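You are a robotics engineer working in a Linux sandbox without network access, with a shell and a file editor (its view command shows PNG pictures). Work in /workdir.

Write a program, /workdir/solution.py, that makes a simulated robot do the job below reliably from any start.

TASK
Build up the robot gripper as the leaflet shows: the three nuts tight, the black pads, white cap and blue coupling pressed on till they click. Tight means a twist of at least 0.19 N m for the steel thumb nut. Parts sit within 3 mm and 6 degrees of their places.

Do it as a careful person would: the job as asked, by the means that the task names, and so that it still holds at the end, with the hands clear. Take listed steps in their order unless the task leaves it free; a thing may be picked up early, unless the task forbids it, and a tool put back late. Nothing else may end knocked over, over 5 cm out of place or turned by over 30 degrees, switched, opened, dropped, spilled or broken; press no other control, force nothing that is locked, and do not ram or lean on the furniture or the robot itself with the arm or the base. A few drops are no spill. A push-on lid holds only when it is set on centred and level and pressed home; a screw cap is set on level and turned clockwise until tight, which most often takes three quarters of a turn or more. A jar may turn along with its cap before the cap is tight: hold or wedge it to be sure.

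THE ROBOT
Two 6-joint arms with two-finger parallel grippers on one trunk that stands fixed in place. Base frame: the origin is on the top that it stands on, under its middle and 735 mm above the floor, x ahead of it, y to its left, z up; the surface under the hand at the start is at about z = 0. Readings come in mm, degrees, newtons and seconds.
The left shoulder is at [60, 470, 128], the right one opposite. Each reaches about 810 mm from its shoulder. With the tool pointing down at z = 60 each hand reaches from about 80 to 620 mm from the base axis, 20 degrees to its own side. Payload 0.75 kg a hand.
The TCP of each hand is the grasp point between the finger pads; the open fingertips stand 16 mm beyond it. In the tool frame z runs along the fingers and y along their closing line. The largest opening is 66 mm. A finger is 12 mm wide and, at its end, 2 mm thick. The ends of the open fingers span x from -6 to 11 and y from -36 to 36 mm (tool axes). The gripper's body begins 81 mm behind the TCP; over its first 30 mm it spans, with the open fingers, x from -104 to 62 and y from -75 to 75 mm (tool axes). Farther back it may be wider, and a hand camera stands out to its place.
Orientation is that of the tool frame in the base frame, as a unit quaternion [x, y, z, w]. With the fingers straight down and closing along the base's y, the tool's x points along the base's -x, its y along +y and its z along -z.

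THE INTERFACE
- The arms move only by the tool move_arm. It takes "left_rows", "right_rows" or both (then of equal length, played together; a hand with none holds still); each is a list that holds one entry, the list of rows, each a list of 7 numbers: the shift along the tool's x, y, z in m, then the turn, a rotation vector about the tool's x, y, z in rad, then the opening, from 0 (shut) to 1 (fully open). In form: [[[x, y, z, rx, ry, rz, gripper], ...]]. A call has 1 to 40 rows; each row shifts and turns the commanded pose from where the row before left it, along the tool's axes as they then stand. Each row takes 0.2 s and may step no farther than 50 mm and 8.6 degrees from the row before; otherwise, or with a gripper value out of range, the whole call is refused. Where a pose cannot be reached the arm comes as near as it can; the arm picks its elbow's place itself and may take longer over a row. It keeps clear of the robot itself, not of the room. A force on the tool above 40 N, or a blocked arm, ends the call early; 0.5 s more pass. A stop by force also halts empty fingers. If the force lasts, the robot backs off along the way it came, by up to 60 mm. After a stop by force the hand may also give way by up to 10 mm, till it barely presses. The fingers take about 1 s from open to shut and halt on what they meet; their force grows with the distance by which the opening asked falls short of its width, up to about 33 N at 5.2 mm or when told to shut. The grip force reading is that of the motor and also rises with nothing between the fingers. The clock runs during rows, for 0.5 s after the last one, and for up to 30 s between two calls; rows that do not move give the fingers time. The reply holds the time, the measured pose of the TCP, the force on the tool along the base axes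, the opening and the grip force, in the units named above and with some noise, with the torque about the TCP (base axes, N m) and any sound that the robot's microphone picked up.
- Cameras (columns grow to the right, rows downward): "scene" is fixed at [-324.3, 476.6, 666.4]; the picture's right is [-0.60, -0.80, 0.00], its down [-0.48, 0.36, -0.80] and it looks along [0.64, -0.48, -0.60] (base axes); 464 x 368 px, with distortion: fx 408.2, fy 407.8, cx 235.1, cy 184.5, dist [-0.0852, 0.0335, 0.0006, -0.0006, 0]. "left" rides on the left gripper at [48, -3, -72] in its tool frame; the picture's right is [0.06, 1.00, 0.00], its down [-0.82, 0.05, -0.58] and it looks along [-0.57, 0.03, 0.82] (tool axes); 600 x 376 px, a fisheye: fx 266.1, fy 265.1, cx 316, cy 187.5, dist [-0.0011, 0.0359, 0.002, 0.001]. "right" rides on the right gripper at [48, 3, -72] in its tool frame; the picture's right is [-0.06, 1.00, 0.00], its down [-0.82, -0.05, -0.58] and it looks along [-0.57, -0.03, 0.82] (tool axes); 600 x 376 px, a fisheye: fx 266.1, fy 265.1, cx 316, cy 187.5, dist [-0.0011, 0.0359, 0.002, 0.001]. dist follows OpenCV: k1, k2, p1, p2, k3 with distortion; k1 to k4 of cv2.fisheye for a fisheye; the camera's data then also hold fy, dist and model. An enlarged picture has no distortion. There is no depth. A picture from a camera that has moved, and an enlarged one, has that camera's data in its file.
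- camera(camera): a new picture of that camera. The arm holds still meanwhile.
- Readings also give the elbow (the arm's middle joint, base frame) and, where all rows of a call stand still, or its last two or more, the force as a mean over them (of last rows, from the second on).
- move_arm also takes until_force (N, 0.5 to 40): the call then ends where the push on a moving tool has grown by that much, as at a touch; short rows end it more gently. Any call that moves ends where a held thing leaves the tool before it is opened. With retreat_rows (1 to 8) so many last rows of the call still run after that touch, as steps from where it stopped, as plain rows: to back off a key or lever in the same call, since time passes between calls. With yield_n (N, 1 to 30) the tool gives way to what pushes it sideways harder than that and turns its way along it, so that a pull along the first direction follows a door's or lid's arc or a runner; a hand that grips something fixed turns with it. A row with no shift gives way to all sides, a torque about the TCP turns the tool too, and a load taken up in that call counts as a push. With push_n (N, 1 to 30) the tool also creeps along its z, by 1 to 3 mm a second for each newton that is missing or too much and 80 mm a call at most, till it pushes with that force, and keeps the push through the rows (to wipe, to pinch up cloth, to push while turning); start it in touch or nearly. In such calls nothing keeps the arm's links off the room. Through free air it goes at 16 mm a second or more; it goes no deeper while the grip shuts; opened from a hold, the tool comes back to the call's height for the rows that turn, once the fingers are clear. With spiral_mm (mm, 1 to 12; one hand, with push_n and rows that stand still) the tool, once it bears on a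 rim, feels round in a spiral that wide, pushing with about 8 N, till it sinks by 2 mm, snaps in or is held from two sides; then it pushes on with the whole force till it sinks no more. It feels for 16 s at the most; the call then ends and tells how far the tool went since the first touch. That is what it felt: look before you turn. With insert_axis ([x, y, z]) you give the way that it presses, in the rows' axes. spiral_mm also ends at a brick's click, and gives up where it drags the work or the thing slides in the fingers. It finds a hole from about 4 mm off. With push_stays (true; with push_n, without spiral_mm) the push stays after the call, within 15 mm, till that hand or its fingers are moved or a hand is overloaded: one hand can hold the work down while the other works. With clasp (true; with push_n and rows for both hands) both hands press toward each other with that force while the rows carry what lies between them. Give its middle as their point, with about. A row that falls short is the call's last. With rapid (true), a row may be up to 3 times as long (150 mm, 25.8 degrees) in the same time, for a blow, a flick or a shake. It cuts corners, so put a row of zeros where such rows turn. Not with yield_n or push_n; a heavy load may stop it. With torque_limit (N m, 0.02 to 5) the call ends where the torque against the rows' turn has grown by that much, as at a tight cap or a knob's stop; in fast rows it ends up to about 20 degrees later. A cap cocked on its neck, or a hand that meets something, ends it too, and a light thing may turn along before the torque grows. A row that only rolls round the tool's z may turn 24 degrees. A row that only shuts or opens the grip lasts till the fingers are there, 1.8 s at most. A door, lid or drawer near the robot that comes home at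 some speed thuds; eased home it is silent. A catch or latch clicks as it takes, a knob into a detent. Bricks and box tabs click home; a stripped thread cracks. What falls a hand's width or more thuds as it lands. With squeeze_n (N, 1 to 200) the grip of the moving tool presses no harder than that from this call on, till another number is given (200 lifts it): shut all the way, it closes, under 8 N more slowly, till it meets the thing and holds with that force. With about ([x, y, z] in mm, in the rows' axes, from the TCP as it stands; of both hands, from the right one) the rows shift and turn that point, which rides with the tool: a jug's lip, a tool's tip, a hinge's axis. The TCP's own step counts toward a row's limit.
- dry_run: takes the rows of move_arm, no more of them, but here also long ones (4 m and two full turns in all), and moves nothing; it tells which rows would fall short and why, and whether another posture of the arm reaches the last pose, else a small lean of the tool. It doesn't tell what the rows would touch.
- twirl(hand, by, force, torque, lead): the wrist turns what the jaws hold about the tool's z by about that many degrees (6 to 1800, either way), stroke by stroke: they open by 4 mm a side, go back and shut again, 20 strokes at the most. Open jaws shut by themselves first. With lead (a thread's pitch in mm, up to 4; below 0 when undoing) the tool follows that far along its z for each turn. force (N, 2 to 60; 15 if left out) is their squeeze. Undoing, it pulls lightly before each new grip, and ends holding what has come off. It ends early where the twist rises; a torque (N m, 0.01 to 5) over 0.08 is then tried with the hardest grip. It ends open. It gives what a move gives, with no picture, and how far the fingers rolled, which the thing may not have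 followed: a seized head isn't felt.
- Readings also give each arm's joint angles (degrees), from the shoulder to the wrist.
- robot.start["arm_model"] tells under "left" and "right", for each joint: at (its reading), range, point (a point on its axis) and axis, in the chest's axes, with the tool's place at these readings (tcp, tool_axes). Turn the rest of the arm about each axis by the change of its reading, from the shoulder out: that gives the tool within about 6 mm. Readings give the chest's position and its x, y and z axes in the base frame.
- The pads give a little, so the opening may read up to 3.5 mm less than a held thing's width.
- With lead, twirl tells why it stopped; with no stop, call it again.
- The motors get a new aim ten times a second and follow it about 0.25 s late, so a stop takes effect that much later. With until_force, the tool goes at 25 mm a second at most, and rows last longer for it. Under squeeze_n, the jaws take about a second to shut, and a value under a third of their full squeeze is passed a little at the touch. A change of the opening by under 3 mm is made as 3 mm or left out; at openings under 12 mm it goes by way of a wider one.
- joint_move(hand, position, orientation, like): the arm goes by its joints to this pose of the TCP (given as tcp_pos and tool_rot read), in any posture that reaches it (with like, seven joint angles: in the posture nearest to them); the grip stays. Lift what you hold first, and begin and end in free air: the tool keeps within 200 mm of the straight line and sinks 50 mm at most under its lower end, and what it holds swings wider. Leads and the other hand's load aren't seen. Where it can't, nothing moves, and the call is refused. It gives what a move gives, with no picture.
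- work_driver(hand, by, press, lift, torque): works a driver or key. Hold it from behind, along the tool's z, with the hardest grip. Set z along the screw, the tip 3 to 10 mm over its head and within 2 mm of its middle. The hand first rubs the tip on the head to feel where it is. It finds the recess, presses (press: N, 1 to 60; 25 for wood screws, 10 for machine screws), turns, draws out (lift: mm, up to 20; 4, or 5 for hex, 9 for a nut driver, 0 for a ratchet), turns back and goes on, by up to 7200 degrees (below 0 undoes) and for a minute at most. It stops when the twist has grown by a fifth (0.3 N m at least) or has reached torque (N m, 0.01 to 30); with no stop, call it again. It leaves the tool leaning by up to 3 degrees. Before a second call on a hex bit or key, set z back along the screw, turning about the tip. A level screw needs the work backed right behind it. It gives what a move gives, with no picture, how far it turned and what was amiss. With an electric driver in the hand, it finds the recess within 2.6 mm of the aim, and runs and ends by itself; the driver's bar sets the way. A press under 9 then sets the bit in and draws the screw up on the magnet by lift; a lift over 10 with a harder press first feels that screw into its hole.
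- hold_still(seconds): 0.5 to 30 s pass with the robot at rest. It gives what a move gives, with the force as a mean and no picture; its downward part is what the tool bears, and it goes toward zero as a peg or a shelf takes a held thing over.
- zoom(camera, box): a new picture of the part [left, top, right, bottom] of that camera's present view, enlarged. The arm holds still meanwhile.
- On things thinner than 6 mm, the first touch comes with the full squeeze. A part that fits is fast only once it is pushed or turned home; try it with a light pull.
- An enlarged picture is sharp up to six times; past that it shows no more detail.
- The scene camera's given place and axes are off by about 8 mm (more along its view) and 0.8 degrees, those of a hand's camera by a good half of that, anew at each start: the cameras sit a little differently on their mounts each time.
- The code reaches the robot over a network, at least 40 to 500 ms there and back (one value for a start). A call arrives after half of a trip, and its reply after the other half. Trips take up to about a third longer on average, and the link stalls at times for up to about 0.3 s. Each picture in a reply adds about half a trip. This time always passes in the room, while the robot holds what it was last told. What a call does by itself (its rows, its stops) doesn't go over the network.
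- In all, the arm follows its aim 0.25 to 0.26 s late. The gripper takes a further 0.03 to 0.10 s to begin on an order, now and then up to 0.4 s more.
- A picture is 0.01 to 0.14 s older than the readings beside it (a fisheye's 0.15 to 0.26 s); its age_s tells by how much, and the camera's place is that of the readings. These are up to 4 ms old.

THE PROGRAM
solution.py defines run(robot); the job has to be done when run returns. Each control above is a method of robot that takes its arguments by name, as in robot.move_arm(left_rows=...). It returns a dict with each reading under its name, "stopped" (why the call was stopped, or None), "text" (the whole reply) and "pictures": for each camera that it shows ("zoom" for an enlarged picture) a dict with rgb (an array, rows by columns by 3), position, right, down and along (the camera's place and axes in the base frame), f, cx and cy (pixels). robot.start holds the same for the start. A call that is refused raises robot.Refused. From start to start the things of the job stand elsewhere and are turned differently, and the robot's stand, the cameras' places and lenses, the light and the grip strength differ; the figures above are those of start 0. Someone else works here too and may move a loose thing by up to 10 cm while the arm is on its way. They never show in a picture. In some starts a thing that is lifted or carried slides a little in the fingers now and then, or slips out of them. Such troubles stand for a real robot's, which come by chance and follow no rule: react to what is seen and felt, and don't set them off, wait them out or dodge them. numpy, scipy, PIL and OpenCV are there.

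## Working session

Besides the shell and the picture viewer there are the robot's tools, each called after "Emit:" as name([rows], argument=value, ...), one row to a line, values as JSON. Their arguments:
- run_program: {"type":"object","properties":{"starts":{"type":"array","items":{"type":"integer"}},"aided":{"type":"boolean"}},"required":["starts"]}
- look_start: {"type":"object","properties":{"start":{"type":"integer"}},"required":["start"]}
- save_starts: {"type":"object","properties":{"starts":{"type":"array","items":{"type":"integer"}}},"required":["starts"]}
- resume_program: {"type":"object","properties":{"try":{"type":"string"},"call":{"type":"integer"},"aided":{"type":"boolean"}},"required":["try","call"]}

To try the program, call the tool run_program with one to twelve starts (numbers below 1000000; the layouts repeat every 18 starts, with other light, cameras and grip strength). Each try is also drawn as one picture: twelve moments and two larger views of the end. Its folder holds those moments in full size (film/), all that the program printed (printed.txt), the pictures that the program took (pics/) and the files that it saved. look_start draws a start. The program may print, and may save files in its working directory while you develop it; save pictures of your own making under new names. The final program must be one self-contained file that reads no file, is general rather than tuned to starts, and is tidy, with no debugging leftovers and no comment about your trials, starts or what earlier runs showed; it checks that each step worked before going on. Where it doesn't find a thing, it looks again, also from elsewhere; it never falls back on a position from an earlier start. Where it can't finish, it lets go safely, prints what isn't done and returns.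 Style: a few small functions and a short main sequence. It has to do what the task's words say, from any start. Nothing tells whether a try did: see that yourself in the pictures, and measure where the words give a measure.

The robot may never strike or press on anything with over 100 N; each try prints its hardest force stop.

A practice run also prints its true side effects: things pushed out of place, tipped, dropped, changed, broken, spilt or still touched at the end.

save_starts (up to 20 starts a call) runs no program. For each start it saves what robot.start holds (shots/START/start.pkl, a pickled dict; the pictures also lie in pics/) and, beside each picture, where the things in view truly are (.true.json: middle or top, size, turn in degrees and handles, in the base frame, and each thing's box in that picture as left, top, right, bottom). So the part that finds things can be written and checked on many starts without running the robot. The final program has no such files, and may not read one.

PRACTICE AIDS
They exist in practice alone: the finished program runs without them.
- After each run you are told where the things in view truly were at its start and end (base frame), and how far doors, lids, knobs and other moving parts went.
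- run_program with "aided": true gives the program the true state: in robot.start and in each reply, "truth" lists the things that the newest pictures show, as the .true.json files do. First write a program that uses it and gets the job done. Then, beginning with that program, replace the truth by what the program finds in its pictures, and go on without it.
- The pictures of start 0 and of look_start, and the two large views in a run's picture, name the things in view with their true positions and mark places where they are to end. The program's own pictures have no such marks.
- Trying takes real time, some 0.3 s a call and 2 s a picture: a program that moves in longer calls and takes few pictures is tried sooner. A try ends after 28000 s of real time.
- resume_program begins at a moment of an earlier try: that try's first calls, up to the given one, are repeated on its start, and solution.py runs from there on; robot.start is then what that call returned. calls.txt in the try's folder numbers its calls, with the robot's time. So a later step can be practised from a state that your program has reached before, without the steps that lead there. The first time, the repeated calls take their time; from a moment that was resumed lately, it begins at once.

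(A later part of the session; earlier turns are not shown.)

```bash
cd /workdir && cat src/k_handle.py
```

```text
# ---------------------------------------------------------------- taking a part and laying it down

def sight_part(scene, job):
    """Look at a job's part from close by; gives it as it is seen now."""
    spot = middle_of(job.thing)
    look_over(scene, job.arm, spot, (170, 210, 260), 80)
    near = [t for t in scene.things if t.kind is job.thing.kind and np.linalg.norm(middle_of(t) - spot) < 25]
    if not near:
        raise Mishap("the part is not where it was")
    return min(near, key=lambda t: np.linalg.norm(middle_of(t) - spot))


def hover_over(scene, thing, way):
    """Bring the open fingers to just over a part and look at it once more; gives its pose and the way back from it."""
    arm, kind, part = way.arm, thing.kind, way.take.part
    tool = part @ way.grasp.tool
    up = scene.way_up(tool, way.take.opening)
    clear = (min(apply(part, kind.shape.corners[0])[:, 2].max() - (tool @ PINCH)[2, 3], 14) + 7) / up[2]
    arm.opening = way.take.opening
    scene.go(arm, inverse(arm.side, shift(*(clear + 26) * up) @ tool))
    arm.reach(shift(*(clear + 3) * up) @ tool, 3, tries=2, up=up)
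    view = arm.look(middle_of(thing), kind.size + 15)
    view.screens += [(t.shape, t.pose) for t in scene.things if t is not thing]
    tilt = 3 if apply(part, kind.points)[:, 2].min() > 8 else 0.4
    near, far = (fit([view], kind.shape, part, sigma, level_frame(kind, part))
                 for sigma in ([2, 2, 1.2, tilt, tilt, 3], [4, 4, 2.5, 1.5 * tilt, 1.5 * tilt, 7]))
    part, score, _ = far if far[1] > near[1] + 0.08 else near
    say('    closer', round(score, 2), six_of(inv(tool) @ part @ way.grasp.tool), 'z', round(apply(part, kind.points)[:, 2].min(), 1), 'up', up)  # DEV
    if score < 0.4:
        scene.things.remove(thing)
        raise Mishap("the part does not show under the fingers")
    return part, clear * up


def lift_out(scene, arm):
    """Lift what is held, first drawing it away from a neighbour that is close or overhangs it."""
    def room(aside):
        tools = {z: shift(*aside, z) @ arm.pose for z in (2, 10, 18, 26, 42, 58, 74)}
        rooms = [min(scene.gaps(apply(tool, arm.load)).min(), scene.room_for(tool, arm.width)) - z / 15
                 for z, tool in tools.items()]
        return min(*rooms, 2) - 0.03 * np.hypot(*aside)

    aside = max((far * rz(angle)[:2, 0] for far in (0, 6, 12) for angle in range(0, 360, 45 if far else 360)), key=room)
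    if aside.any():
        arm.line(shift(*aside, 2) @ arm.aim, 4)
    arm.line(shift(z=26) @ arm.aim, 8)


def pick(scene, thing, way):
    """Close the fingers on a part and lift it."""
    arm, grasp = way.arm, way.grasp
    part, back = hover_over(scene, thing, way)
    tool = part @ grasp.tool
    arm.reach(shift(*back) @ tool, 0.8, up=unit(back))
    arm.line(tool, 4)
    for _ in range(3):
        high = (arm.pose @ PINCH - tool @ PINCH)[2, 3]
        if high > 1.2:
            arm.line(shift(z=-min(high, 2.5)) @ arm.aim, 4)
    off = (inv(arm.pose) @ tool @ PINCH - PINCH)[:3, 3]
    if np.linalg.norm(off) > 5:
        raise Mishap("the fingers have not got round the part")
    arm.grip(0, squeeze_n=thing.kind.squeeze)
    say('    shut', arm.width, 'of', grasp.width, arm.reply[arm.side + '_grasp_force'], 'off', off)  # DEV
    if not -4.5 < arm.width - grasp.width < 2:
        arm.grip(way.take.opening + 2)
        raise Mishap("the fingers have not closed on the part")
    scene.things.remove(thing)
    arm.kind, arm.held = thing.kind, shift(off[0], 0, off[2]) @ inv(grasp.tool)
    lift_out(scene, arm)
    sight_held(scene, arm)


def sight_held(scene, arm, margin=0.14):
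    """Bring the pose of the part between the fingers up to date; it has slid if that matches better by the margin."""
    view = arm.look((arm.pose @ arm.held @ arm.kind.middle)[:3, 3], max(arm.kind.size + 6, 28))
    view.screens.append((scene.body.shape, scene.body.pose))
    pinch = view.tool @ PINCH
    still = fit([view], arm.kind.shape, view.tool @ arm.held, [0.6, 0.3, 0.6, 0.7, 1.5, 0.7], pinch)
    slid = max((fit([view], arm.kind.shape, pinch @ ry(swing) @ inv(PINCH) @ arm.held, [4, 0.5, 4, 1.5, 10, 1.5], pinch)
                for swing in (range(-75, 76, 15) if still[1] < 0.45 else [0])), key=lambda t: t[1])
    say('    held', [(six_of(inv(PINCH) @ inv(view.tool) @ t[0] @ inv(arm.held) @ PINCH), round(t[1], 2)) for t in (still, slid)])  # DEV
    pose, score, _ = slid if slid[1] > still[1] + margin else still
    if score < 0.35:
        raise Mishap("the part does not show between the fingers")
    arm.held = inv(view.tool) @ pose


def let_go(scene, arm, opening):
    """Open the fingers and lift them clear."""
    arm.kind = None
    arm.grip(opening)
    arm.rise(30, scene.way_up(arm.pose, opening))


def lay_down(scene, arm, stand):
    """Put the held part on the table."""
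    scene.go(arm, inverse(arm.side, shift(z=26) @ stand.part @ inv(arm.held)))
    with contextlib.suppress(Mishap):
        sight_held(scene, arm)
    arm.reach(shift(z=7) @ stand.part @ inv(arm.held), 2, arm.held, 3)
    arm.line(shift(z=-1.5 - (arm.pose @ arm.held - stand.part)[2, 3]) @ arm.aim, 2.5)
    scene.things.append(Thing(arm.kind.shape, stand.part, arm.kind, True))
    let_go(scene, arm, stand.opening)


def put_aside(scene, arm):
    """Put the held part on the table, wherever and however that is handiest."""
    kind, grasp = arm.kind, Grasp(inv(arm.held), arm.width + 1.5, 0)
    poses = np.array([spot @ rz(yaw) @ rest @ same for spot in free_spots(scene, arm) for yaw in range(0, 360, 45)
                      for rest in kind.rests for same in kind.alike[::2]])
    stand = best_stand(scene, arm, grasp, poses, 25, 1000, ())
    lay_down(scene, arm, stand or Stand(0, poses[strain(arm, poses @ grasp.tool, 25).argmin()], FULL))


# ---------------------------------------------------------------- setting a part in its seat

def sight_body(scene, view):
    """Bring the body's pose up to date with a view."""
    body = scene.body
    level = shift(*body.pose[:2, 3], TOP) @ rz(yaw_of(body.pose))
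    for size in (1, 4):
        pose, score, _ = fit([view], body.shape, level, np.array([1.5, 1.5, 1, 0.4, 0.4, 0.7]) * size)
        say('    body', six_of(inv(level) @ pose), round(score, 2))  # DEV
        if score > 0.5:
            body.pose = pose
            return


def tool_for(scene, arm, seat, turned, lift):
    """The tool pose that holds the part that far over its seat, turned like a given pose."""
    goal = max(seat_pose(scene, seat) @ seat.kind.turns, key=lambda p: (p[:3, :3] * turned[:3, :3]).sum())
    if seat.kind.period < 120:
        goal = goal @ rz(yaw_of(inv(goal) @ turned))
    return goal @ shift(z=lift) @ inv(arm.held)


def height_over(scene, arm, seat):
    return (inv(seat_pose(scene, seat)) @ arm.pose @ arm.held)[2, 3]


def offer(scene, arm, seat, turned, margin):
    """Bring the held part to just over its pin or hole, by sight."""
    for attempt in range(5):
        if attempt < 2:
            sight_held(scene, arm, margin)
        view = arm.look(((arm.pose @ arm.held @ seat.kind.middle)[:3, 3] + seat_pose(scene, seat)[:3, 3]) / 2, 70)
        view.screens.append((seat.kind.shape, view.tool @ arm.held))
        sight_body(scene, view)
        off = six_of(inv(tool_for(scene, arm, seat, turned, seat.entry) @ arm.held) @ arm.pose @ arm.held)
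        say('    off', off)  # DEV
        if attempt and np.hypot(*off[:2]) < 0.55 + 0.15 * attempt and np.linalg.norm(off[3:]) < 1.5:
            return
        low = tool_for(scene, arm, seat, turned, seat.rest)
        if arm.spare(inverse(arm.side, low)) < -2 or scene.room_for(low, arm.width, floor=20) < -3:
            raise Mishap("the part sits badly in the fingers")
        arm.reach(tool_for(scene, arm, seat, turned, seat.entry + 3.5), 0.5, arm.held)


def lower(scene, arm, seat):
    """Lower the held part straight into its seat; tells whether it has got there."""
    start, top = arm.aim, height_over(scene, arm, seat)
    for height in np.r_[np.arange(seat.entry - 3, seat.rest + 1, -4.0), seat.rest - 1.5, seat.rest - 3.5]:
        arm.line(shift(z=height - top) @ start, 2.5)
        reached = height_over(scene, arm, seat)
        say('    lower', round(height, 1), six_of(inv(seat_pose(scene, seat)) @ arm.pose @ arm.held)[:5], arm.reply[arm.side + '_force'], arm.home)  # DEV
        if reached > height + 5 or reached < seat.rest + 0.5:
            break
    return reached < seat.rest + 2.8


def insert(scene, arm, seat, turned):
    """Put the held part on its pin or in its hole."""
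    above = tool_for(scene, arm, seat, turned, seat.entry + HOVER)
    scene.go(arm, raised(arm.side, inverse(arm.side, above), 26))
    arm.reach(above, 3, arm.held, 1)
    arm.home = False
    for margin in (0.14, 0.08, 0.03, 0.03, 0.03):
        offer(scene, arm, seat, turned, margin)
        if lower(scene, arm, seat) or seat.kind in PRESSED and arm.push(
                lambda: arm.home or height_over(scene, arm, seat) < seat.rest + 3, 11):
            return
        say('    BLOCKED')  # DEV
        arm.line(tool_for(scene, arm, seat, turned, seat.entry + HOVER), 6)
    raise Mishap("the part does not go into its seat")


def built_parts(scene, but=None):
    """The shapes and poses of the bare body and of what is built in."""
    return [(BODY, scene.body.pose)] + [(seat.kind.shape, scene.body.pose @ scene.built[seat.name])
                                        for seat in SEATS if seat.name in scene.built and seat is not but]


def inspect(scene, arm, seat, heights):
    """Look for a part at these heights over its seat; gives the view, how well that shows it, and how high it stands."""
    kind = seat.kind
    view = arm.look((seat_pose(scene, seat) @ shift(z=heights[0]) @ kind.middle)[:3, 3], 60)
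    view.screens.append((kind.shape, seat_pose(scene, seat) @ shift(z=heights[0])))
    sight_body(scene, view)
    view.screens, place = view.screens[:1] + built_parts(scene, seat), seat_pose(scene, seat)
    pose, score, _ = max((fit([view], kind.shape, place @ shift(z=height), [0.6, 0.6, 3, 1, 1, 2]) for height in heights),
                         key=lambda t: t[1])
    fill = colour_share(view, kind, pose)
    say('    inspect', six_of(inv(place) @ pose), round(score, 2), round(fill, 2), round(angle_between(view.pose[:3, 3] - place[:3, 3], [0, 0, 1])))  # DEV
    return view, score * min(1.0, fill / 0.6), (inv(place) @ pose)[2, 3]


def examine(scene, arm, seat):
    """Look at a seat, from elsewhere too if need be; gives the view and how high the part stands there, or None."""
    spot = (seat_pose(scene, seat) @ seat.kind.middle)[:3, 3]
    for lean in (0, 25, -25, 38):
        way = lean and vantage(scene, arm, spot, 150, (lean, 0.7 * lean))
        if way:
            scene.go(arm, way[1])
        view, score, height = inspect(scene, arm, seat, (0, 6, 12)[:2 + bool(lean)])
        if arm.home or score > 0.63 and angle_between(view.pose[:3, 3] - spot, [0, 0, 1]) > 12:
            return view, height
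    return view, None


def record(scene, seat, view):
    """Note a part as built in, and where a view shows it and the parts under it."""
    scene.built[seat.name] = inv(scene.body.pose) @ seat_pose(scene, seat)
    for other in SEATS:
        if other.slot == seat.slot and other.name in scene.built:
            view.screens = view.screens[:1] + built_parts(scene, other)
            pose, score, _ = fit([view], other.kind.shape, scene.body.pose @ scene.built[other.name], [0.7, 0.7, 0.1, 0.1, 0.1, 2])
            pose = inv(scene.body.pose) @ pose
            say('    record', other.name, six_of(inv(other.pose) @ pose), round(score, 2))  # DEV
            if score > 0.55:
                scene.built[other.name] = shift(*pose[:2, 3], other.pose[2, 3]) @ rz(yaw_of(pose))
    assemble(scene)


def assemble(scene):
    scene.body.shape = body_shape()
    for shape, pose in built_parts(scene)[1:]:
        scene.body.shape.join(shape, inv(scene.body.pose) @ pose)
```

```bash
cd /workdir && cat src/i_find.py src/i_strays.py
```

```text
# ---------------------------------------------------------------- finding the parts

LEAFLET = 420.0  # its width
SURE = 0.68  # a likeness that needs no second opinion
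DOUBT = 0.08  # what a part has to match better by, to be taken to lie in an unusual way
NEAR = 230.0  # a view from nearer than this overrules the earlier ones


def patches(mask):
    count, labels = cv2.connectedComponents(mask.astype(np.uint8))
    return [labels == k for k in range(1, count)]


def morph(mask, how, *size):
    return cv2.morphologyEx(np.uint8(mask), how, np.ones((size[0], size[-1]))) > 0


def mark_boards(scene, views):
    """Note the cork boards, and whatever stands on one that is not the kit's own."""
    seen = colours_at(views, 15)
    share = np.isin(seen, (CORK, GOLD, RED, BLUE)).sum(0) / np.maximum((seen != HIDDEN).sum(0), 1)
    for patch in patches(morph(share > 0.3, cv2.MORPH_OPEN, 3)):
        if (patch & (seen == CORK).any(0)).sum() * CELL ** 2 > 3000:
            middle, size, angle = cv2.minAreaRect(GRID[patch].astype(np.float32))
            pose = shift(*middle) @ rz(angle + 90 * (size[0] > size[1]))
            view = min(views, key=lambda view: np.linalg.norm(view.project([*middle, 15]) - view.centre))
            found, score, _ = max((fit([view], cork_shape(), pose @ rz(half), [7, 7, 1, 0.3, 0.3, 4]) for half in (0, 180)),
                                  key=lambda t: t[1])
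            laden = np.isin(seen, (GOLD, RED, BLUE)).any(0)[morph(patch, cv2.MORPH_ERODE, 7)].mean() > 0.1
            say('cork', middle, size, score, np.isin(seen, (GOLD, RED, BLUE)).any(0)[morph(patch, cv2.MORPH_ERODE, 7)].mean())  # DEV
            rough = Shape().block(*np.outer(np.sort(size) / 2 + 8, [-1, 1]), (0, 50 if laden else 17))
            scene.things.append(Thing(rough, pose) if laden or score < 0.55 else Thing(cork_shape(), found))


def mark_leaflets(scene, views):
    """Note the leaflets, which lean back from a line on the table."""
    seen = colours_at(views, 0)
    solid = (seen == GREY).any(0) & ((seen == WOOD).sum(0) <= (seen == GREY).sum(0) / 4)
    solid[GRID[..., 0] < scene.body.pose[0, 3] + 130] = 0
    solid = morph(morph(solid, cv2.MORPH_CLOSE, 2), cv2.MORPH_OPEN, 9)
    for patch in patches(morph(solid, cv2.MORPH_DILATE, 9, 25)):
        columns = (patch & solid).any(0)
        xs, ys = GRID[(patch & solid).argmax(0), 0, 0][columns], GRID[0, columns, 1]
        front = xs < np.percentile(xs, 30) + 25
        if front.sum() > 12:
            ys, (slope, x) = ys[front], np.polyfit(ys[front], xs[front], 1)
            more = np.clip(LEAFLET - np.ptp(ys), 0, 50) + 4
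            corners = [(x + slope * y + back, y, z) for y in (ys.min() - more, ys.max() + more)
                       for back, z in ((-6, 0), (125, 280), (220, 280), (220, 0))]
            scene.things.append(Thing(Shape().hull(corners), np.eye(4)))


def likeness(view, kind, pose, patch):
    """How well a part at that pose accounts for the edges, the colour and the shade of a patch."""
    inside = silhouette(view, [(kind.shape, pose)]) & ~view.hidden
    own = inside & (colours(view) == kind.colour)
    if own.sum() < max(20, kind.fill * inside.sum()) or kind.colour == GREY and (colours(view)[inside] == GOLD).mean() > 0.3:
        return 0.0
    table = morph(inside, cv2.MORPH_DILATE, 15) & ~inside & ~view.hidden
    shade = np.median(view.rgb[own]) / np.median(view.rgb[table]) if table.any() else kind.shade[0]
    covered = morph(inside, cv2.MORPH_DILATE, 7)[patch].mean()
    view.last = round(own.sum() / inside.sum(), 2), round(float(shade), 2), round(float(covered), 2)  # DEV
    return match([view], kind.shape, pose) * (0.4 + 0.6 * covered) * (1 if kind.shade[0] <= shade <= kind.shade[1] else 0.6)


def level_frame(kind, pose):
    """A level frame in the part's middle."""
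    return shift(*(pose @ kind.middle)[:3, 3])


def guesses(view, patch, kind, rest):
    """The likeliest few poses of a part that lies that way where a patch is, by its edges alone."""
    depth = cv2.distanceTransform(np.uint8(morph(patch, cv2.MORPH_CLOSE, 15)), cv2.DIST_L2, 3)
    seeds = np.array([np.argwhere(patch).mean(0), np.argwhere(depth > 0.9 * depth.max())[0]])[:, ::-1]
    spots = view.on_plane(seeds, min(apply(rest, kind.points)[:, 2].max(), 20) * 0.7)[:, :2]
    steps = np.array([(x, y, 0) for x in range(-8, 9, 2) for y in range(-8, 9, 2)], float)
    blur = 3 if view.pose[2, 3] > NEAR else 6
    tries = []
    for spot in spots[:1 + (np.linalg.norm(spots[0] - spots[1]) > 8)]:
        for yaw in range(0, kind.period if abs(rest[2, 2]) > 0.9 else 360, 15):
            pose = shift(*spot) @ rz(yaw) @ rest
            outline = Outline(view, kind.shape, pose)
            if len(outline.points) > 20:
                score = outline.support(np.c_[steps @ pose[:3, :3], 0 * steps], blur).mean(1)
                tries.append((score.max(), shift(*steps[score.argmax()]) @ pose))
    return sorted(tries, key=lambda t: -t[0])[:3]


def settle(view, patch, kind, pose, sigma):
    """The likeness, kind and pose of a part on the table, fitted from a guess."""
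    pose = fit([view], kind.shape, pose, [sigma, sigma, 1.5, 0.4, 0.4, 5], level_frame(kind, pose))[0]
    return likeness(view, kind, pose, patch), kind, pose


def unusual(kind, pose):
    """Whether a part lies otherwise than it is laid out."""
    return np.abs((pose @ kind.alike)[:, 2, 2] - kind.rests[0][2, 2]).min() > 0.2


def identify(view, patch, kinds, hints, whole):
    """How surely a patch shows a part, its kind and its pose: as a known thing, else in the usual ways to lie, else in any."""
    def merit(found):
        return found[0] and found[0] - DOUBT * unusual(*found[1:])

    shown = np.bincount(colours(view)[patch], minlength=8) / patch.sum()
    colour = next((c for c in (RED, BLUE, GOLD) if shown[c] > 0.25), GREY)
    patch = patch & (colours(view) == colour)
    found = [(0.0, None, None)] + [settle(view, patch, t.kind, t.pose, 4) for t in hints if t.kind.colour == colour]
    for rests in (slice(1), slice(1, None)):
        if whole and patch.sum() > 20 and not any(t[0] >= SURE and not unusual(*t[1:]) for t in found):
            rough = [(likeness(view, kind, pose, patch) ** 0.3 * score, kind, pose) for kind in kinds if kind.colour == colour
                     for rest in kind.rests[rests] for score, pose in guesses(view, patch, kind, rest)]
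            found += [settle(view, patch, kind, pose, 1.5) for score, kind, pose in sorted(rough, key=lambda g: -g[0])[:4] if score]
    best = max(found, key=merit)
    if best[1] in (JAW, FINGER, COUPLING, PAD):
        frame = level_frame(*best[1:])
        best = max(best, settle(view, patch, best[1], frame @ rz(180) @ inv(frame) @ best[2], 3), key=merit)
    return best


def in_sight(view, thing):
    """The share of a thing's edges that nothing hides in a view."""
    screens, view.screens = view.screens, []
    whole = Outline(view, thing.shape, thing.pose, framed=False).seen.sum()
    view.screens = screens
    return Outline(view, thing.shape, thing.pose).seen.sum() / max(whole, 1)


def lump(outline):
    """Something unknown that stands on these points of the table."""
    middle = np.r_[outline.mean(0)[:2], 0]
    rim = cv2.convexHull((outline - middle)[:, :2].astype(np.float32))[:, 0]
    return Thing(Shape().hull([(*(0.8 * p), z) for p in rim for z in (0, 20)]), shift(*middle), loose=True)


def open_seats(scene, kind):
    return [seat for seat in SEATS if seat.kind is kind and seat.name not in scene.built]


def sighted(scene, view):
    """The loose things that a view shows."""
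    coloured = ~np.isin(colours(view), (WOOD, CORK, HIDDEN)) & ~view.hidden
    known = [(t, silhouette(view, [(t.shape, t.pose)], 4)) for t in scene.things if t.kind]
    found, kinds = [], [kind for kind in KINDS if open_seats(scene, kind)]
    for _ in range(3):
        taken = silhouette(view, [(t.shape, t.pose) for t in found], round(2.5 * view.f / view.pose[2, 3]))
        for patch in patches(morph(coloured & ~taken, cv2.MORPH_CLOSE, 5)):
            outline = view.on_plane(np.argwhere(patch)[:, ::-1], 10)
            area = patch.sum() * (np.linalg.norm(outline[0] - view.pose[:3, 3]) / view.f) ** 2
            if not 35 < area < 5000 or outline[:, 0].mean() < 0:
                continue
            whole = patch[2:-2, 2:-2].sum() == patch.sum()
            score, kind, pose = identify(view, patch, kinds, [t for t, covered in known if covered[patch].mean() > 0.2], whole)
            near = view.pose[2, 3] < NEAR
            doubt = DOUBT if score and unusual(kind, pose) and not near else 0
            thing = Thing(kind.shape, pose, kind, True) if score > 0.5 + doubt else None
            if kind: say('   patch', view.n, outline.mean(0)[:2].round(), round(area), kind and kind.name, round(score, 2), thing and round(in_sight(view, thing), 2), kind and likeness(view, kind, pose, patch) and view.last)  # DEV
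            if thing and in_sight(view, thing) > 0.5 and not any(clash(thing, other) for other in found):
                thing.score = (score - doubt) * min(1.0, 0.1 + in_sight(view, thing)) + 0.12 * (distance(view.pose, pose) < NEAR)
                found.append(thing)
            elif area > 120 and whole and not morph(patch, cv2.MORPH_DILATE, 5)[view.hidden | taken].any():
                found.append(lump(outline))
            else:
                coloured &= ~patch
    return found


def clash(a, b):
    """Whether two things would stand in the same place."""
    return distance(a.pose, b.pose) < 60 and any(
        p.shape.gaps(apply(inv(p.pose) @ q.pose, [c.mean(0) for c in q.shape.corners])).min() < 1 for p, q in ((a, b), (b, a)))


def take_in(scene, view):
    """Bring the list of loose things up to date with a view; gives those that it shows."""
    view.screens = view.screens[:1] + [(t.shape, t.pose) for t in scene.fixtures + scene.things if not t.loose]
    view.hidden = silhouette(view, view.screens, 3)
    found = sighted(scene, view)
    for old in [thing for thing in scene.things if thing.loose]:
        near = distance(view.pose, old.pose) < NEAR
        rivals = [new for new in found if clash(new, old) or new.kind and new.kind is old.kind
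                  and distance(new.pose @ new.kind.middle, old.pose @ new.kind.middle) < 9.5]
        covered = silhouette(view, [(old.shape, old.pose)])
        clear = covered[3:-3, 3:-3].sum() == covered.sum() > 0 and view.hidden[covered].mean() < 0.15
        if old.kind and old.kind.colour == GREY and clear and (colours(view)[covered] == GOLD).mean() > 0.5:
            old.kind, old.score = None, 1.0
        if rivals and max(new.score for new in rivals) < old.score - 0.25 * near:
            found = [new for new in found if new not in rivals]
        elif rivals or clear and (near or (colours(view)[covered] == WOOD).mean() > 0.9):
            scene.things.remove(old)
    scene.things += found
    view.cache.clear()
    return found


def look_over(scene, arm, point, fars, radius):
    """Look down at a spot of the table, from the first of these distances that suits; gives the loose things seen."""
    for far in fars:
        way = vantage(scene, arm, point, far)
        if way:
            scene.go(arm, way[1])
            return take_in(scene, arm.look(point, radius))
    return []


# ---------------------------------------------------------------- finding a part that has fallen on something

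def colour_share(view, kind, pose):
    """How much of a part at that pose shows its colour."""
    shown = colours(view)[silhouette(view, [(kind.shape, pose)]) & (colours(view) != HIDDEN)]
    return (shown == kind.colour).sum() / max(len(shown), 1)


def strike_out(view, thing):
    """Take a thing's own edges out of a view."""
    outline, maps = Outline(view, thing.shape, thing.pose), view.edges(0)
    for pixel, sector in zip(outline.pixels.astype(int).tolist(), outline.sector):
        for near in range(-1, 2):
            cv2.circle(maps[(sector + near) % 12], pixel, 6, 0, -1)
    view.cache = {key: value for key, value in view.cache.items() if key == ("edges", 0) or not isinstance(key, tuple)}


def rough_strays(view, kind, middle):
    """The likeliest few poses of a part that lies at about the height of a point, and within 100 mm of it."""
    steps = np.array([(x, y, 0) for x in range(-10, 11, 2) for y in range(-10, 11, 2)], float)
    spots = [middle + (x, y, 0) for x in range(-88, 89, 22) for y in range(-88, 89, 22) if np.hypot(x, y) < 100]
    tries = []
    for spot, rest in itertools.product(spots, kind.rests):
        for yaw in range(0, kind.period if abs(rest[2, 2]) > 0.9 else 360, 15):
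            pose = shift(*spot) @ rz(yaw) @ rest
            outline = Outline(view, kind.shape, pose)
            if len(outline.points) > 0.25 * len(outline.seen):
                score = outline.support(np.c_[steps @ pose[:3, :3], 0 * steps], 3).mean(1)
                tries.append((score.max(), shift(*steps[score.argmax()]) @ pose))
    tries = sorted(tries, key=lambda t: -t[0])[:150]
    tries = sorted(((score * min(colour_share(view, kind, pose), kind.fill), pose) for score, pose in tries), key=lambda t: -t[0])
    return [pose for score, pose in tries[:10] if score]


def top_of(host):
    return apply(host.pose, host.shape.corners[0])[:, 2].max()


def resting(host, kind, pose):
    """How well (0 to 1) a part at that pose lies on a thing: neither sunk in it, nor in the air, nor beside it."""
    middle = (pose @ kind.middle)[:3, 3]
    points = apply(pose, np.vstack([kind.points, kind.shape.points]))
    gap = host.shape.gaps(apply(inv(host.pose), np.vstack([points, middle]))).min()
    return np.clip(1.3 - abs(gap) / 10, 0, 1) * (middle[2] > 0.8 * top_of(host))


def stray_on(host, views, kind):
    """A part that lies on a fixed thing, flat or tilted, as these views show it; or None."""
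    middle = np.r_[host.pose[:2, 3], top_of(host) + 8]
    found = [(0.0, None)]
    for view in views:
        strike_out(view, host)
    for view in views:
        for pose in rough_strays(view, kind, middle):
            centre = (pose @ kind.middle)[:3, 3]
            frame = shift(*centre) @ turn(np.degrees(np.cross([0, 0, 1], unit(view.pose[:3, 3] - centre))))
            pose = fit(views, kind.shape, pose, [1.5, 1.5, 12, 10, 10, 6], frame)[0]
            pose, score, _ = fit(views, kind.shape, pose, [1, 1, 2, 5, 5, 2], level_frame(kind, pose))
            fill = min(1.0, np.mean([colour_share(other, kind, pose) for other in views]) / kind.fill)
            shown = min(1.0, *(0.3 + in_sight(other, Thing(kind.shape, pose)) for other in views))
            found.append((score * fill * shown * resting(host, kind, pose), pose))
    score, pose = max(found, key=lambda t: t[0])
    say('    stray', kind.name, [(round(s, 2), p is None or (p @ kind.middle)[:3, 3].round(), p is None or p[2, :3]) for s, p in sorted(found, key=lambda t: -t[0])[:3]])  # DEV
    return Thing(kind.shape, pose, kind, True) if score > 0.38 else None


def look_on(scene, host, kind):
    """Look from two sides for a part on a fixed thing, and note it."""
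    arm, views, spot = scene.busy, [], host.pose[:3, 3]
    arm.opening = FULL
    for leans in ((-16, -8), (22, 12), (0,)):
        way = len(views) < 2 and vantage(scene, arm, spot, 240, leans)
        if way:
            scene.go(arm, way[1])
            views.append(arm.look(spot, 105))
            seen = fit(views[-1:], host.shape, host.pose, [3, 3, 2, 0.6, 0.6, 1])[0]
            views[-1].pose = host.pose @ inv(seen) @ views[-1].pose
    stray = stray_on(host, views, kind)
    scene.things += [stray] if stray else []


def look_for_stray(scene, kind, spot, far):
    """If a part is missing, look for it on the body and on the kit's board, where these are that near a spot."""
    hosts = [t for t in scene.things if not t.loose and len(t.shape.points)]
    for host in sorted(hosts, key=lambda t: distance(t.pose, shift(*spot))):
        if sum(t.kind is kind for t in scene.things) < len(open_seats(scene, kind)) and distance(host.pose, shift(*spot)) < far:
            look_on(scene, host, kind)
```

```bash
cd /workdir && cat src/0_head.py src/a_geometry.py src/b_shapes.py src/c_vision.py
```

```text
import collections
import contextlib
import functools
import itertools

import cv2
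import numpy as np
from scipy.optimize import least_squares
from scipy.spatial import ConvexHull
from scipy.spatial.transform import Rotation


# ---------------------------------------------------------------- geometry
# Lengths are in mm and angles in degrees; a pose is a 4 x 4 matrix.

def unit(v):
    v = np.asarray(v, float)
    return v / (np.linalg.norm(v, axis=-1, keepdims=True) + 1e-12)


def turn(vector):
    pose = np.eye(4)
    pose[:3, :3] = cv2.Rodrigues(np.radians(np.asarray(vector, float)))[0]
    return pose


def rx(angle):
    return turn([angle, 0, 0])


def ry(angle):
    return turn([0, angle, 0])


def rz(angle):
    return turn([0, 0, angle])


def shift(x=0.0, y=0.0, z=0.0):
    pose = np.eye(4)
    pose[:3, 3] = x, y, z
    return pose


def nudge(six):
    """The pose that a shift and a rotation vector make."""
    pose = turn(six[3:])
    pose[:3, 3] = six[:3]
    return pose


def six_of(pose):
    return np.r_[pose[:3, 3], Rotation.from_matrix(pose[:3, :3]).as_rotvec(degrees=True)]


def inv(pose):
    out = np.eye(4)
    out[:3, :3] = pose[:3, :3].T
    out[:3, 3] = -pose[:3, :3].T @ pose[:3, 3]
    return out


def apply(pose, points):
    return np.asarray(points, float) @ pose[:3, :3].T + pose[:3, 3]


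def yaw_of(pose):
    return np.degrees(np.arctan2(pose[1, 0], pose[0, 0]))


def wrap(angle, period=360.0):
    return (angle + period / 2) % period - period / 2


def angle_between(a, b):
    return np.degrees(np.arccos(np.clip(unit(a) @ unit(b), -1, 1)))


def distance(a, b):
    return np.linalg.norm(a[:3, 3] - b[:3, 3])


# ---------------------------------------------------------------- shapes

class Shape:
    """Edges to look for in pictures, and convex solids that hide things or stand in the way."""

    def __init__(self, pitch=1.0):
        self.pitch = pitch
        self.points, self.tangents = np.zeros((0, 3)), np.zeros((0, 3))
        self.solids, self.corners, self.rods, self.radius = [], [], [], 0.0

    def add(self, points, tangents):
        self.points = np.vstack([self.points, points])
        self.tangents = np.vstack([self.tangents, tangents])
        return self

    def line(self, a, b):
        a, b = np.array(a, float), np.array(b, float)
        count = max(2, int(np.linalg.norm(b - a) / self.pitch))
        share = (np.arange(count)[:, None] + 1) / (count + 1)
        return self.add(a + share * (b - a), np.tile(unit(b - a), (count, 1)))

    def path(self, corners, z, pose=np.eye(4)):
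        corners = apply(pose, [(x, y, z) for x, y in corners])
        for a, b in zip(corners, corners[1:]):
            self.line(a, b)
        return self

    def ring(self, radius, z, x=0.0, y=0.0, first=0.0, last=360.0):
        count = max(12, int(np.radians(last - first) * radius / self.pitch))
        a = np.radians(first + (np.arange(count) + 0.5) * (last - first) / count)
        return self.add(np.c_[x + radius * np.cos(a), y + radius * np.sin(a), np.full(count, z)],
                        np.c_[-np.sin(a), np.cos(a), np.zeros(count)])

    def hull(self, corners):
        planes = np.unique(ConvexHull(corners).equations.round(5), axis=0)
        self.solids.append(planes * [1, 1, 1, -1])
        self.corners.append(np.array(corners, float))
        self.radius = max(self.radius, np.linalg.norm(corners, axis=1).max())
        return self

    def block(self, xs, ys, zs, pose=np.eye(4)):
        return self.hull(apply(pose, list(itertools.product(xs, ys, zs))))

    def box(self, xs, ys, zs):
        rim = [(xs[i], ys[j]) for i, j in ((0, 0), (1, 0), (1, 1), (0, 1), (0, 0))]
        for x, y in rim[:4]:
            self.line((x, y, zs[0]), (x, y, zs[1]))
        return self.path(rim, zs[0]).path(rim, zs[1]).block(xs, ys, zs)

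    def drum(self, radius, low, high, x=0.0, y=0.0):
        a = np.radians(np.arange(0, 360, 15))
        return self.hull([(x + radius * np.cos(b), y + radius * np.sin(b), z) for b in a for z in (low, high)])

    def rod(self, radius, low, high, x=0.0, y=0.0):
        """A drum whose two sides show as edges."""
        self.rods.append((radius, low, high, x, y))
        return self.drum(radius, low, high, x, y)

    def join(self, other, pose):
        """Take in another shape that stands upright at that pose."""
        for corners in other.corners:
            self.hull(apply(pose, corners))
        self.rods += [(r, low + pose[2, 3], high + pose[2, 3], *apply(pose, [x, y, 0])[:2])
                      for r, low, high, x, y in other.rods]
        every = round(self.pitch / other.pitch)
        return self.add(apply(pose, other.points[::every]), other.tangents[::every] @ pose[:3, :3].T)

    def edges_from(self, eye):
        points, tangents = [self.points], [self.tangents]
        for radius, low, high, x, y in self.rods:
            count = max(2, int((high - low) / self.pitch))
            z = low + (np.arange(count) + 0.5) * (high - low) / count
            off = max(np.hypot(eye[0] - x, eye[1] - y), radius + 0.01)
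            for side in (-1, 1):
                a = np.arctan2(eye[1] - y, eye[0] - x) + side * np.arccos(radius / off)
                points.append(np.c_[0 * z + x + radius * np.cos(a), 0 * z + y + radius * np.sin(a), z])
                tangents.append(np.tile([0.0, 0.0, 1.0], (count, 1)))
        return np.vstack(points), np.vstack(tangents)

    def gaps(self, points):
        """For each point, a lower bound of its distance from the solids."""
        return np.min([(points @ planes[:, :3].T - planes[:, 3]).max(1) for planes in self.solids], 0)


# ---------------------------------------------------------------- fitting shapes to pictures

class View:
    """An enlarged picture from a hand's camera."""

    def __init__(self, picture, arm):
        self.rgb, self.arm, self.width = picture["rgb"], arm, arm.width
        self.f, self.centre = picture["f"], np.array([picture["cx"], picture["cy"]])
        told = shift(*picture["position"])
        told[:3, :3] = Rotation.from_matrix(np.transpose([picture[k] for k in ("right", "down", "along")])).as_matrix()
        self.read = inverse(arm.side, told @ inv(MOUNT[arm.side]))
        self.cache = {}
        self.place()

    def place(self):
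        """Work out where the camera stood, with the arm's present calibration."""
        self.tool = forward(self.arm.side, self.read + self.arm.errors[:6])
        self.pose = self.tool @ self.arm.mount
        self.screens = [(fingers(round(self.width)), self.tool)]

    def project(self, points):
        local = apply(inv(self.pose), points)
        return self.centre + self.f * local[..., :2] / np.maximum(local[..., 2:], 1.0)

    def on_plane(self, pixels, height):
        pixels = np.asarray(pixels, float)
        rays = np.concatenate([(pixels - self.centre) / self.f, np.ones(pixels.shape[:-1] + (1,))], -1)
        rays = rays @ self.pose[:3, :3].T
        return self.pose[:3, 3] + rays * (height - self.pose[2, 3]) / np.minimum(rays[..., 2:], -1e-3)

    def slopes(self, sigma):
        """The colour gradient's tensor (xx, xy, yy) at one scale."""
        if sigma not in self.cache:
            smooth = cv2.GaussianBlur(np.log(self.rgb.astype(np.float32) + 20), (0, 0), sigma)
            gx = cv2.Sobel(smooth, cv2.CV_32F, 1, 0, scale=sigma / 8)
            gy = cv2.Sobel(smooth, cv2.CV_32F, 0, 1, scale=sigma / 8)
            self.cache[sigma] = np.dstack([(a * b).mean(2) for a, b in ((gx, gx), (gx, gy), (gy, gy))])
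        return self.cache[sigma]

    def edges(self, blur):
        """How surely (0 to 255) an edge of each of 12 directions passes near each pixel."""
        key = ("edges", blur)
        if key not in self.cache:
            if blur:
                size = 2 * int(round(blur * 0.6)) + 1
                disc = cv2.getStructuringElement(cv2.MORPH_RECT, (size, size))
                maps = [cv2.GaussianBlur(cv2.dilate(m, disc), (0, 0), blur * 0.7) for m in self.edges(0)]
            else:
                xx, xy, yy = cv2.split(self.slopes(1.3))
                total = xx + yy + 1e-9
                strength = total / (total + EDGE_STEP ** 2)
                c, s = (xx - yy) / total, 2 * xy / total
                maps = [np.uint8(255 * strength * np.clip(c * np.cos(a) + s * np.sin(a), 0, 1) ** 3 + 0.5)
                        for a in np.arange(12, dtype=np.float32) * np.float32(np.pi / 6)]
            self.cache[key] = np.array(maps)
        return self.cache[key]


EDGE_STEP = 0.018


def blocked(points, eye, planes):
    """Which points the convex solid (rows of n, d with n x <= d) hides from the eye."""
    rate = (eye - points) @ planes[:, :3].T
    room = planes[:, 3] - 0.15 - points @ planes[:, :3].T
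    t = room / np.where(np.abs(rate) < 1e-9, 1e-9, rate)
    enter = np.where(rate < 0, t, 0).max(1)
    leave = np.where(rate >= 0, t, 1).min(1)
    return enter < leave


class Outline:
    """The edge points of a shape that a view can see, and how they move with the shape's pose."""

    def __init__(self, view, shape, pose, framed=True):
        self.view = view
        eye = apply(inv(pose), view.pose[:3, 3])
        points, tangents = shape.edges_from(eye)
        world = apply(pose, points)
        pixels = view.project(world)
        seen = (pixels > 4).all(1) & (pixels < np.array(view.rgb.shape[1::-1]) - 5).all(1) | (not framed)
        for other, where in [(shape, pose)] + view.screens:
            back = inv(where)
            for planes in other.solids:
                seen[seen] = ~blocked(apply(back, world[seen]), apply(back, view.pose[:3, 3]), planes)
        self.seen = seen
        self.points, self.pixels = points[seen], pixels[seen]
        along = unit(view.project(apply(pose, self.points + 0.1 * tangents[seen])) - self.pixels)
        self.normals = along[:, ::-1] * [1, -1]
        self.sector = np.round(np.arctan2(self.normals[:, 1], self.normals[:, 0]) * 12 / np.pi).astype(int) % 12
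        self.motion = np.stack([(view.project(apply(pose @ nudge(step), self.points)) - self.pixels) / 0.01
                                for step in np.eye(6) * 0.01], -1)

    def support(self, steps, blur):
        """Per step of the pose and per point: how well the picture shows that edge."""
        maps = self.view.edges(blur)
        u, v = (np.int32(np.float32(steps) @ np.float32(self.motion[:, k].T) + np.float32(self.pixels[:, k] + 0.5))
                .clip(0, maps.shape[2 - k] - 1) for k in (0, 1))
        return maps.take((np.int32(self.sector) * maps.shape[1] + v) * maps.shape[2] + u) / np.float32(255)

    def offsets(self, reach):
        """Per point: the distance in pixels to the likeliest edge across it, and its weight."""
        span = np.arange(-reach - 1, reach + 1.01, 0.5)
        at = (self.pixels[:, None] + span[None, :, None] * self.normals[:, None]).astype(np.float32)
        tensor = cv2.remap(self.view.slopes(1.0), at[..., 0], at[..., 1], cv2.INTER_CUBIC,
                           borderMode=cv2.BORDER_REPLICATE)
        nx, ny = self.normals[:, :1], self.normals[:, 1:]
        power = np.maximum(tensor[..., 0] * nx * nx + 2 * tensor[..., 1] * nx * ny + tensor[..., 2] * ny * ny, 0)
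        straight = power / (np.abs(tensor[..., 0] + tensor[..., 2]) + 1e-9)
        size = np.sqrt(power)
        left, mid, right = size[:, :-2], size[:, 1:-1], size[:, 2:]
        weight = (mid > left) * (mid >= right) * (power / (power + EDGE_STEP ** 2) * straight ** 3)[:, 1:-1]
        best = (weight * np.exp(-(span[1:-1] / reach) ** 2)).argmax(1)
        rows = np.arange(len(best))
        a, b, c = left[rows, best], mid[rows, best], right[rows, best]
        return span[1:-1][best] + 0.25 * (a - c) / np.minimum(a - 2 * b + c, -1e-9), weight[rows, best]


def outlines_of(views, shape, pose):
    return [o for o in (Outline(view, shape, pose) for view in views) if len(o.points) > 5]


def match(views, shape, pose):
    """The share of the shape's visible edges that the pictures bear out."""
    found = [o.support(np.zeros((1, 6)), 1.5)[0] for o in outlines_of(views, shape, pose)]
    return float(np.concatenate(found).mean()) if found else 0.0


def evidence(view, shape, pose):
    """How many of the shape's edge points a picture bears out, less those that it doesn't."""
    return (Outline(view, shape, pose).support(np.zeros((1, 6)), 1.5) - 0.45).sum()


def search(views, shape, guess, spread):
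    """Coarse to fine random search within the spread (6 x 6, a root of the covariance) of a guess."""
    random = np.random.default_rng(0)
    mean, root = np.zeros(6), np.eye(6)
    for _ in range(7):
        outlines = outlines_of(views, shape, guess @ nudge(spread @ mean))
        if not outlines:
            break
        wobble = np.mean([np.sqrt(((o.motion @ spread @ root) ** 2).sum((1, 2)).mean()) for o in outlines])
        blur = next((b for b in (12, 6, 3) if wobble > 3 * b), 1.5)
        tries = random.standard_normal((1200, 6)) @ root.T
        tries[0] = 0
        score = np.concatenate([o.support(tries @ spread.T, blur) for o in outlines], 1).mean(1)
        best = tries[np.argsort(0.002 * ((mean + tries) ** 2).sum(1) - score)[:30]]
        centre = best[:8].mean(0)
        root = np.linalg.cholesky((best - centre).T @ (best - centre) / 20 + 0.03 * root @ root.T)
        mean = mean + centre
        if wobble < 2:
            break
    return guess @ nudge(spread @ mean)


def polish(views, shape, pose, guess, spread):
    """Least squares on the distances to the edges; gives the pose and what the pictures tell of it."""
    prior = np.linalg.inv(spread @ spread.T)
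    told = np.zeros((6, 6))
    for reach, scale in ((5, 2.0), (3, 1.0), (2.5, 0.7), (2.5, 0.6)):
        outlines = outlines_of(views, shape, pose)
        if not outlines:
            break
        gaps, weights = (np.concatenate(x) for x in zip(*[o.offsets(reach) for o in outlines]))
        slope = np.concatenate([np.einsum("ni,nij->nj", o.normals, o.motion) for o in outlines])
        so_far, step = six_of(inv(guess) @ pose), np.zeros(6)
        for _ in range(6):
            w = 0.3 * weights / (1 + ((gaps - slope @ step) / scale) ** 2) ** 2
            told = slope.T @ (slope * w[:, None])
            step = np.linalg.solve(told + prior, slope.T @ (w * gaps) - prior @ so_far)
        pose = pose @ nudge(step)
    return pose, told


def fit(views, shape, guess, sigma, frame=None):
    """The pose near a guess at which the shape suits the pictures best, its match and its information.

    sigma holds the guess's six uncertainties, along and about the axes of frame (else the shape's own)."""
    local = np.eye(4) if frame is None else inv(guess) @ frame
    spread = np.kron(np.eye(2), local[:3, :3])
    spread[:3, 3:] = np.radians(np.cross(local[:3, 3], local[:3, :3], axis=0))
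    spread = spread * sigma
    pose, told = polish(views, shape, search(views, shape, guess, spread), guess, spread)
    return pose, match(views, shape, pose), told
```

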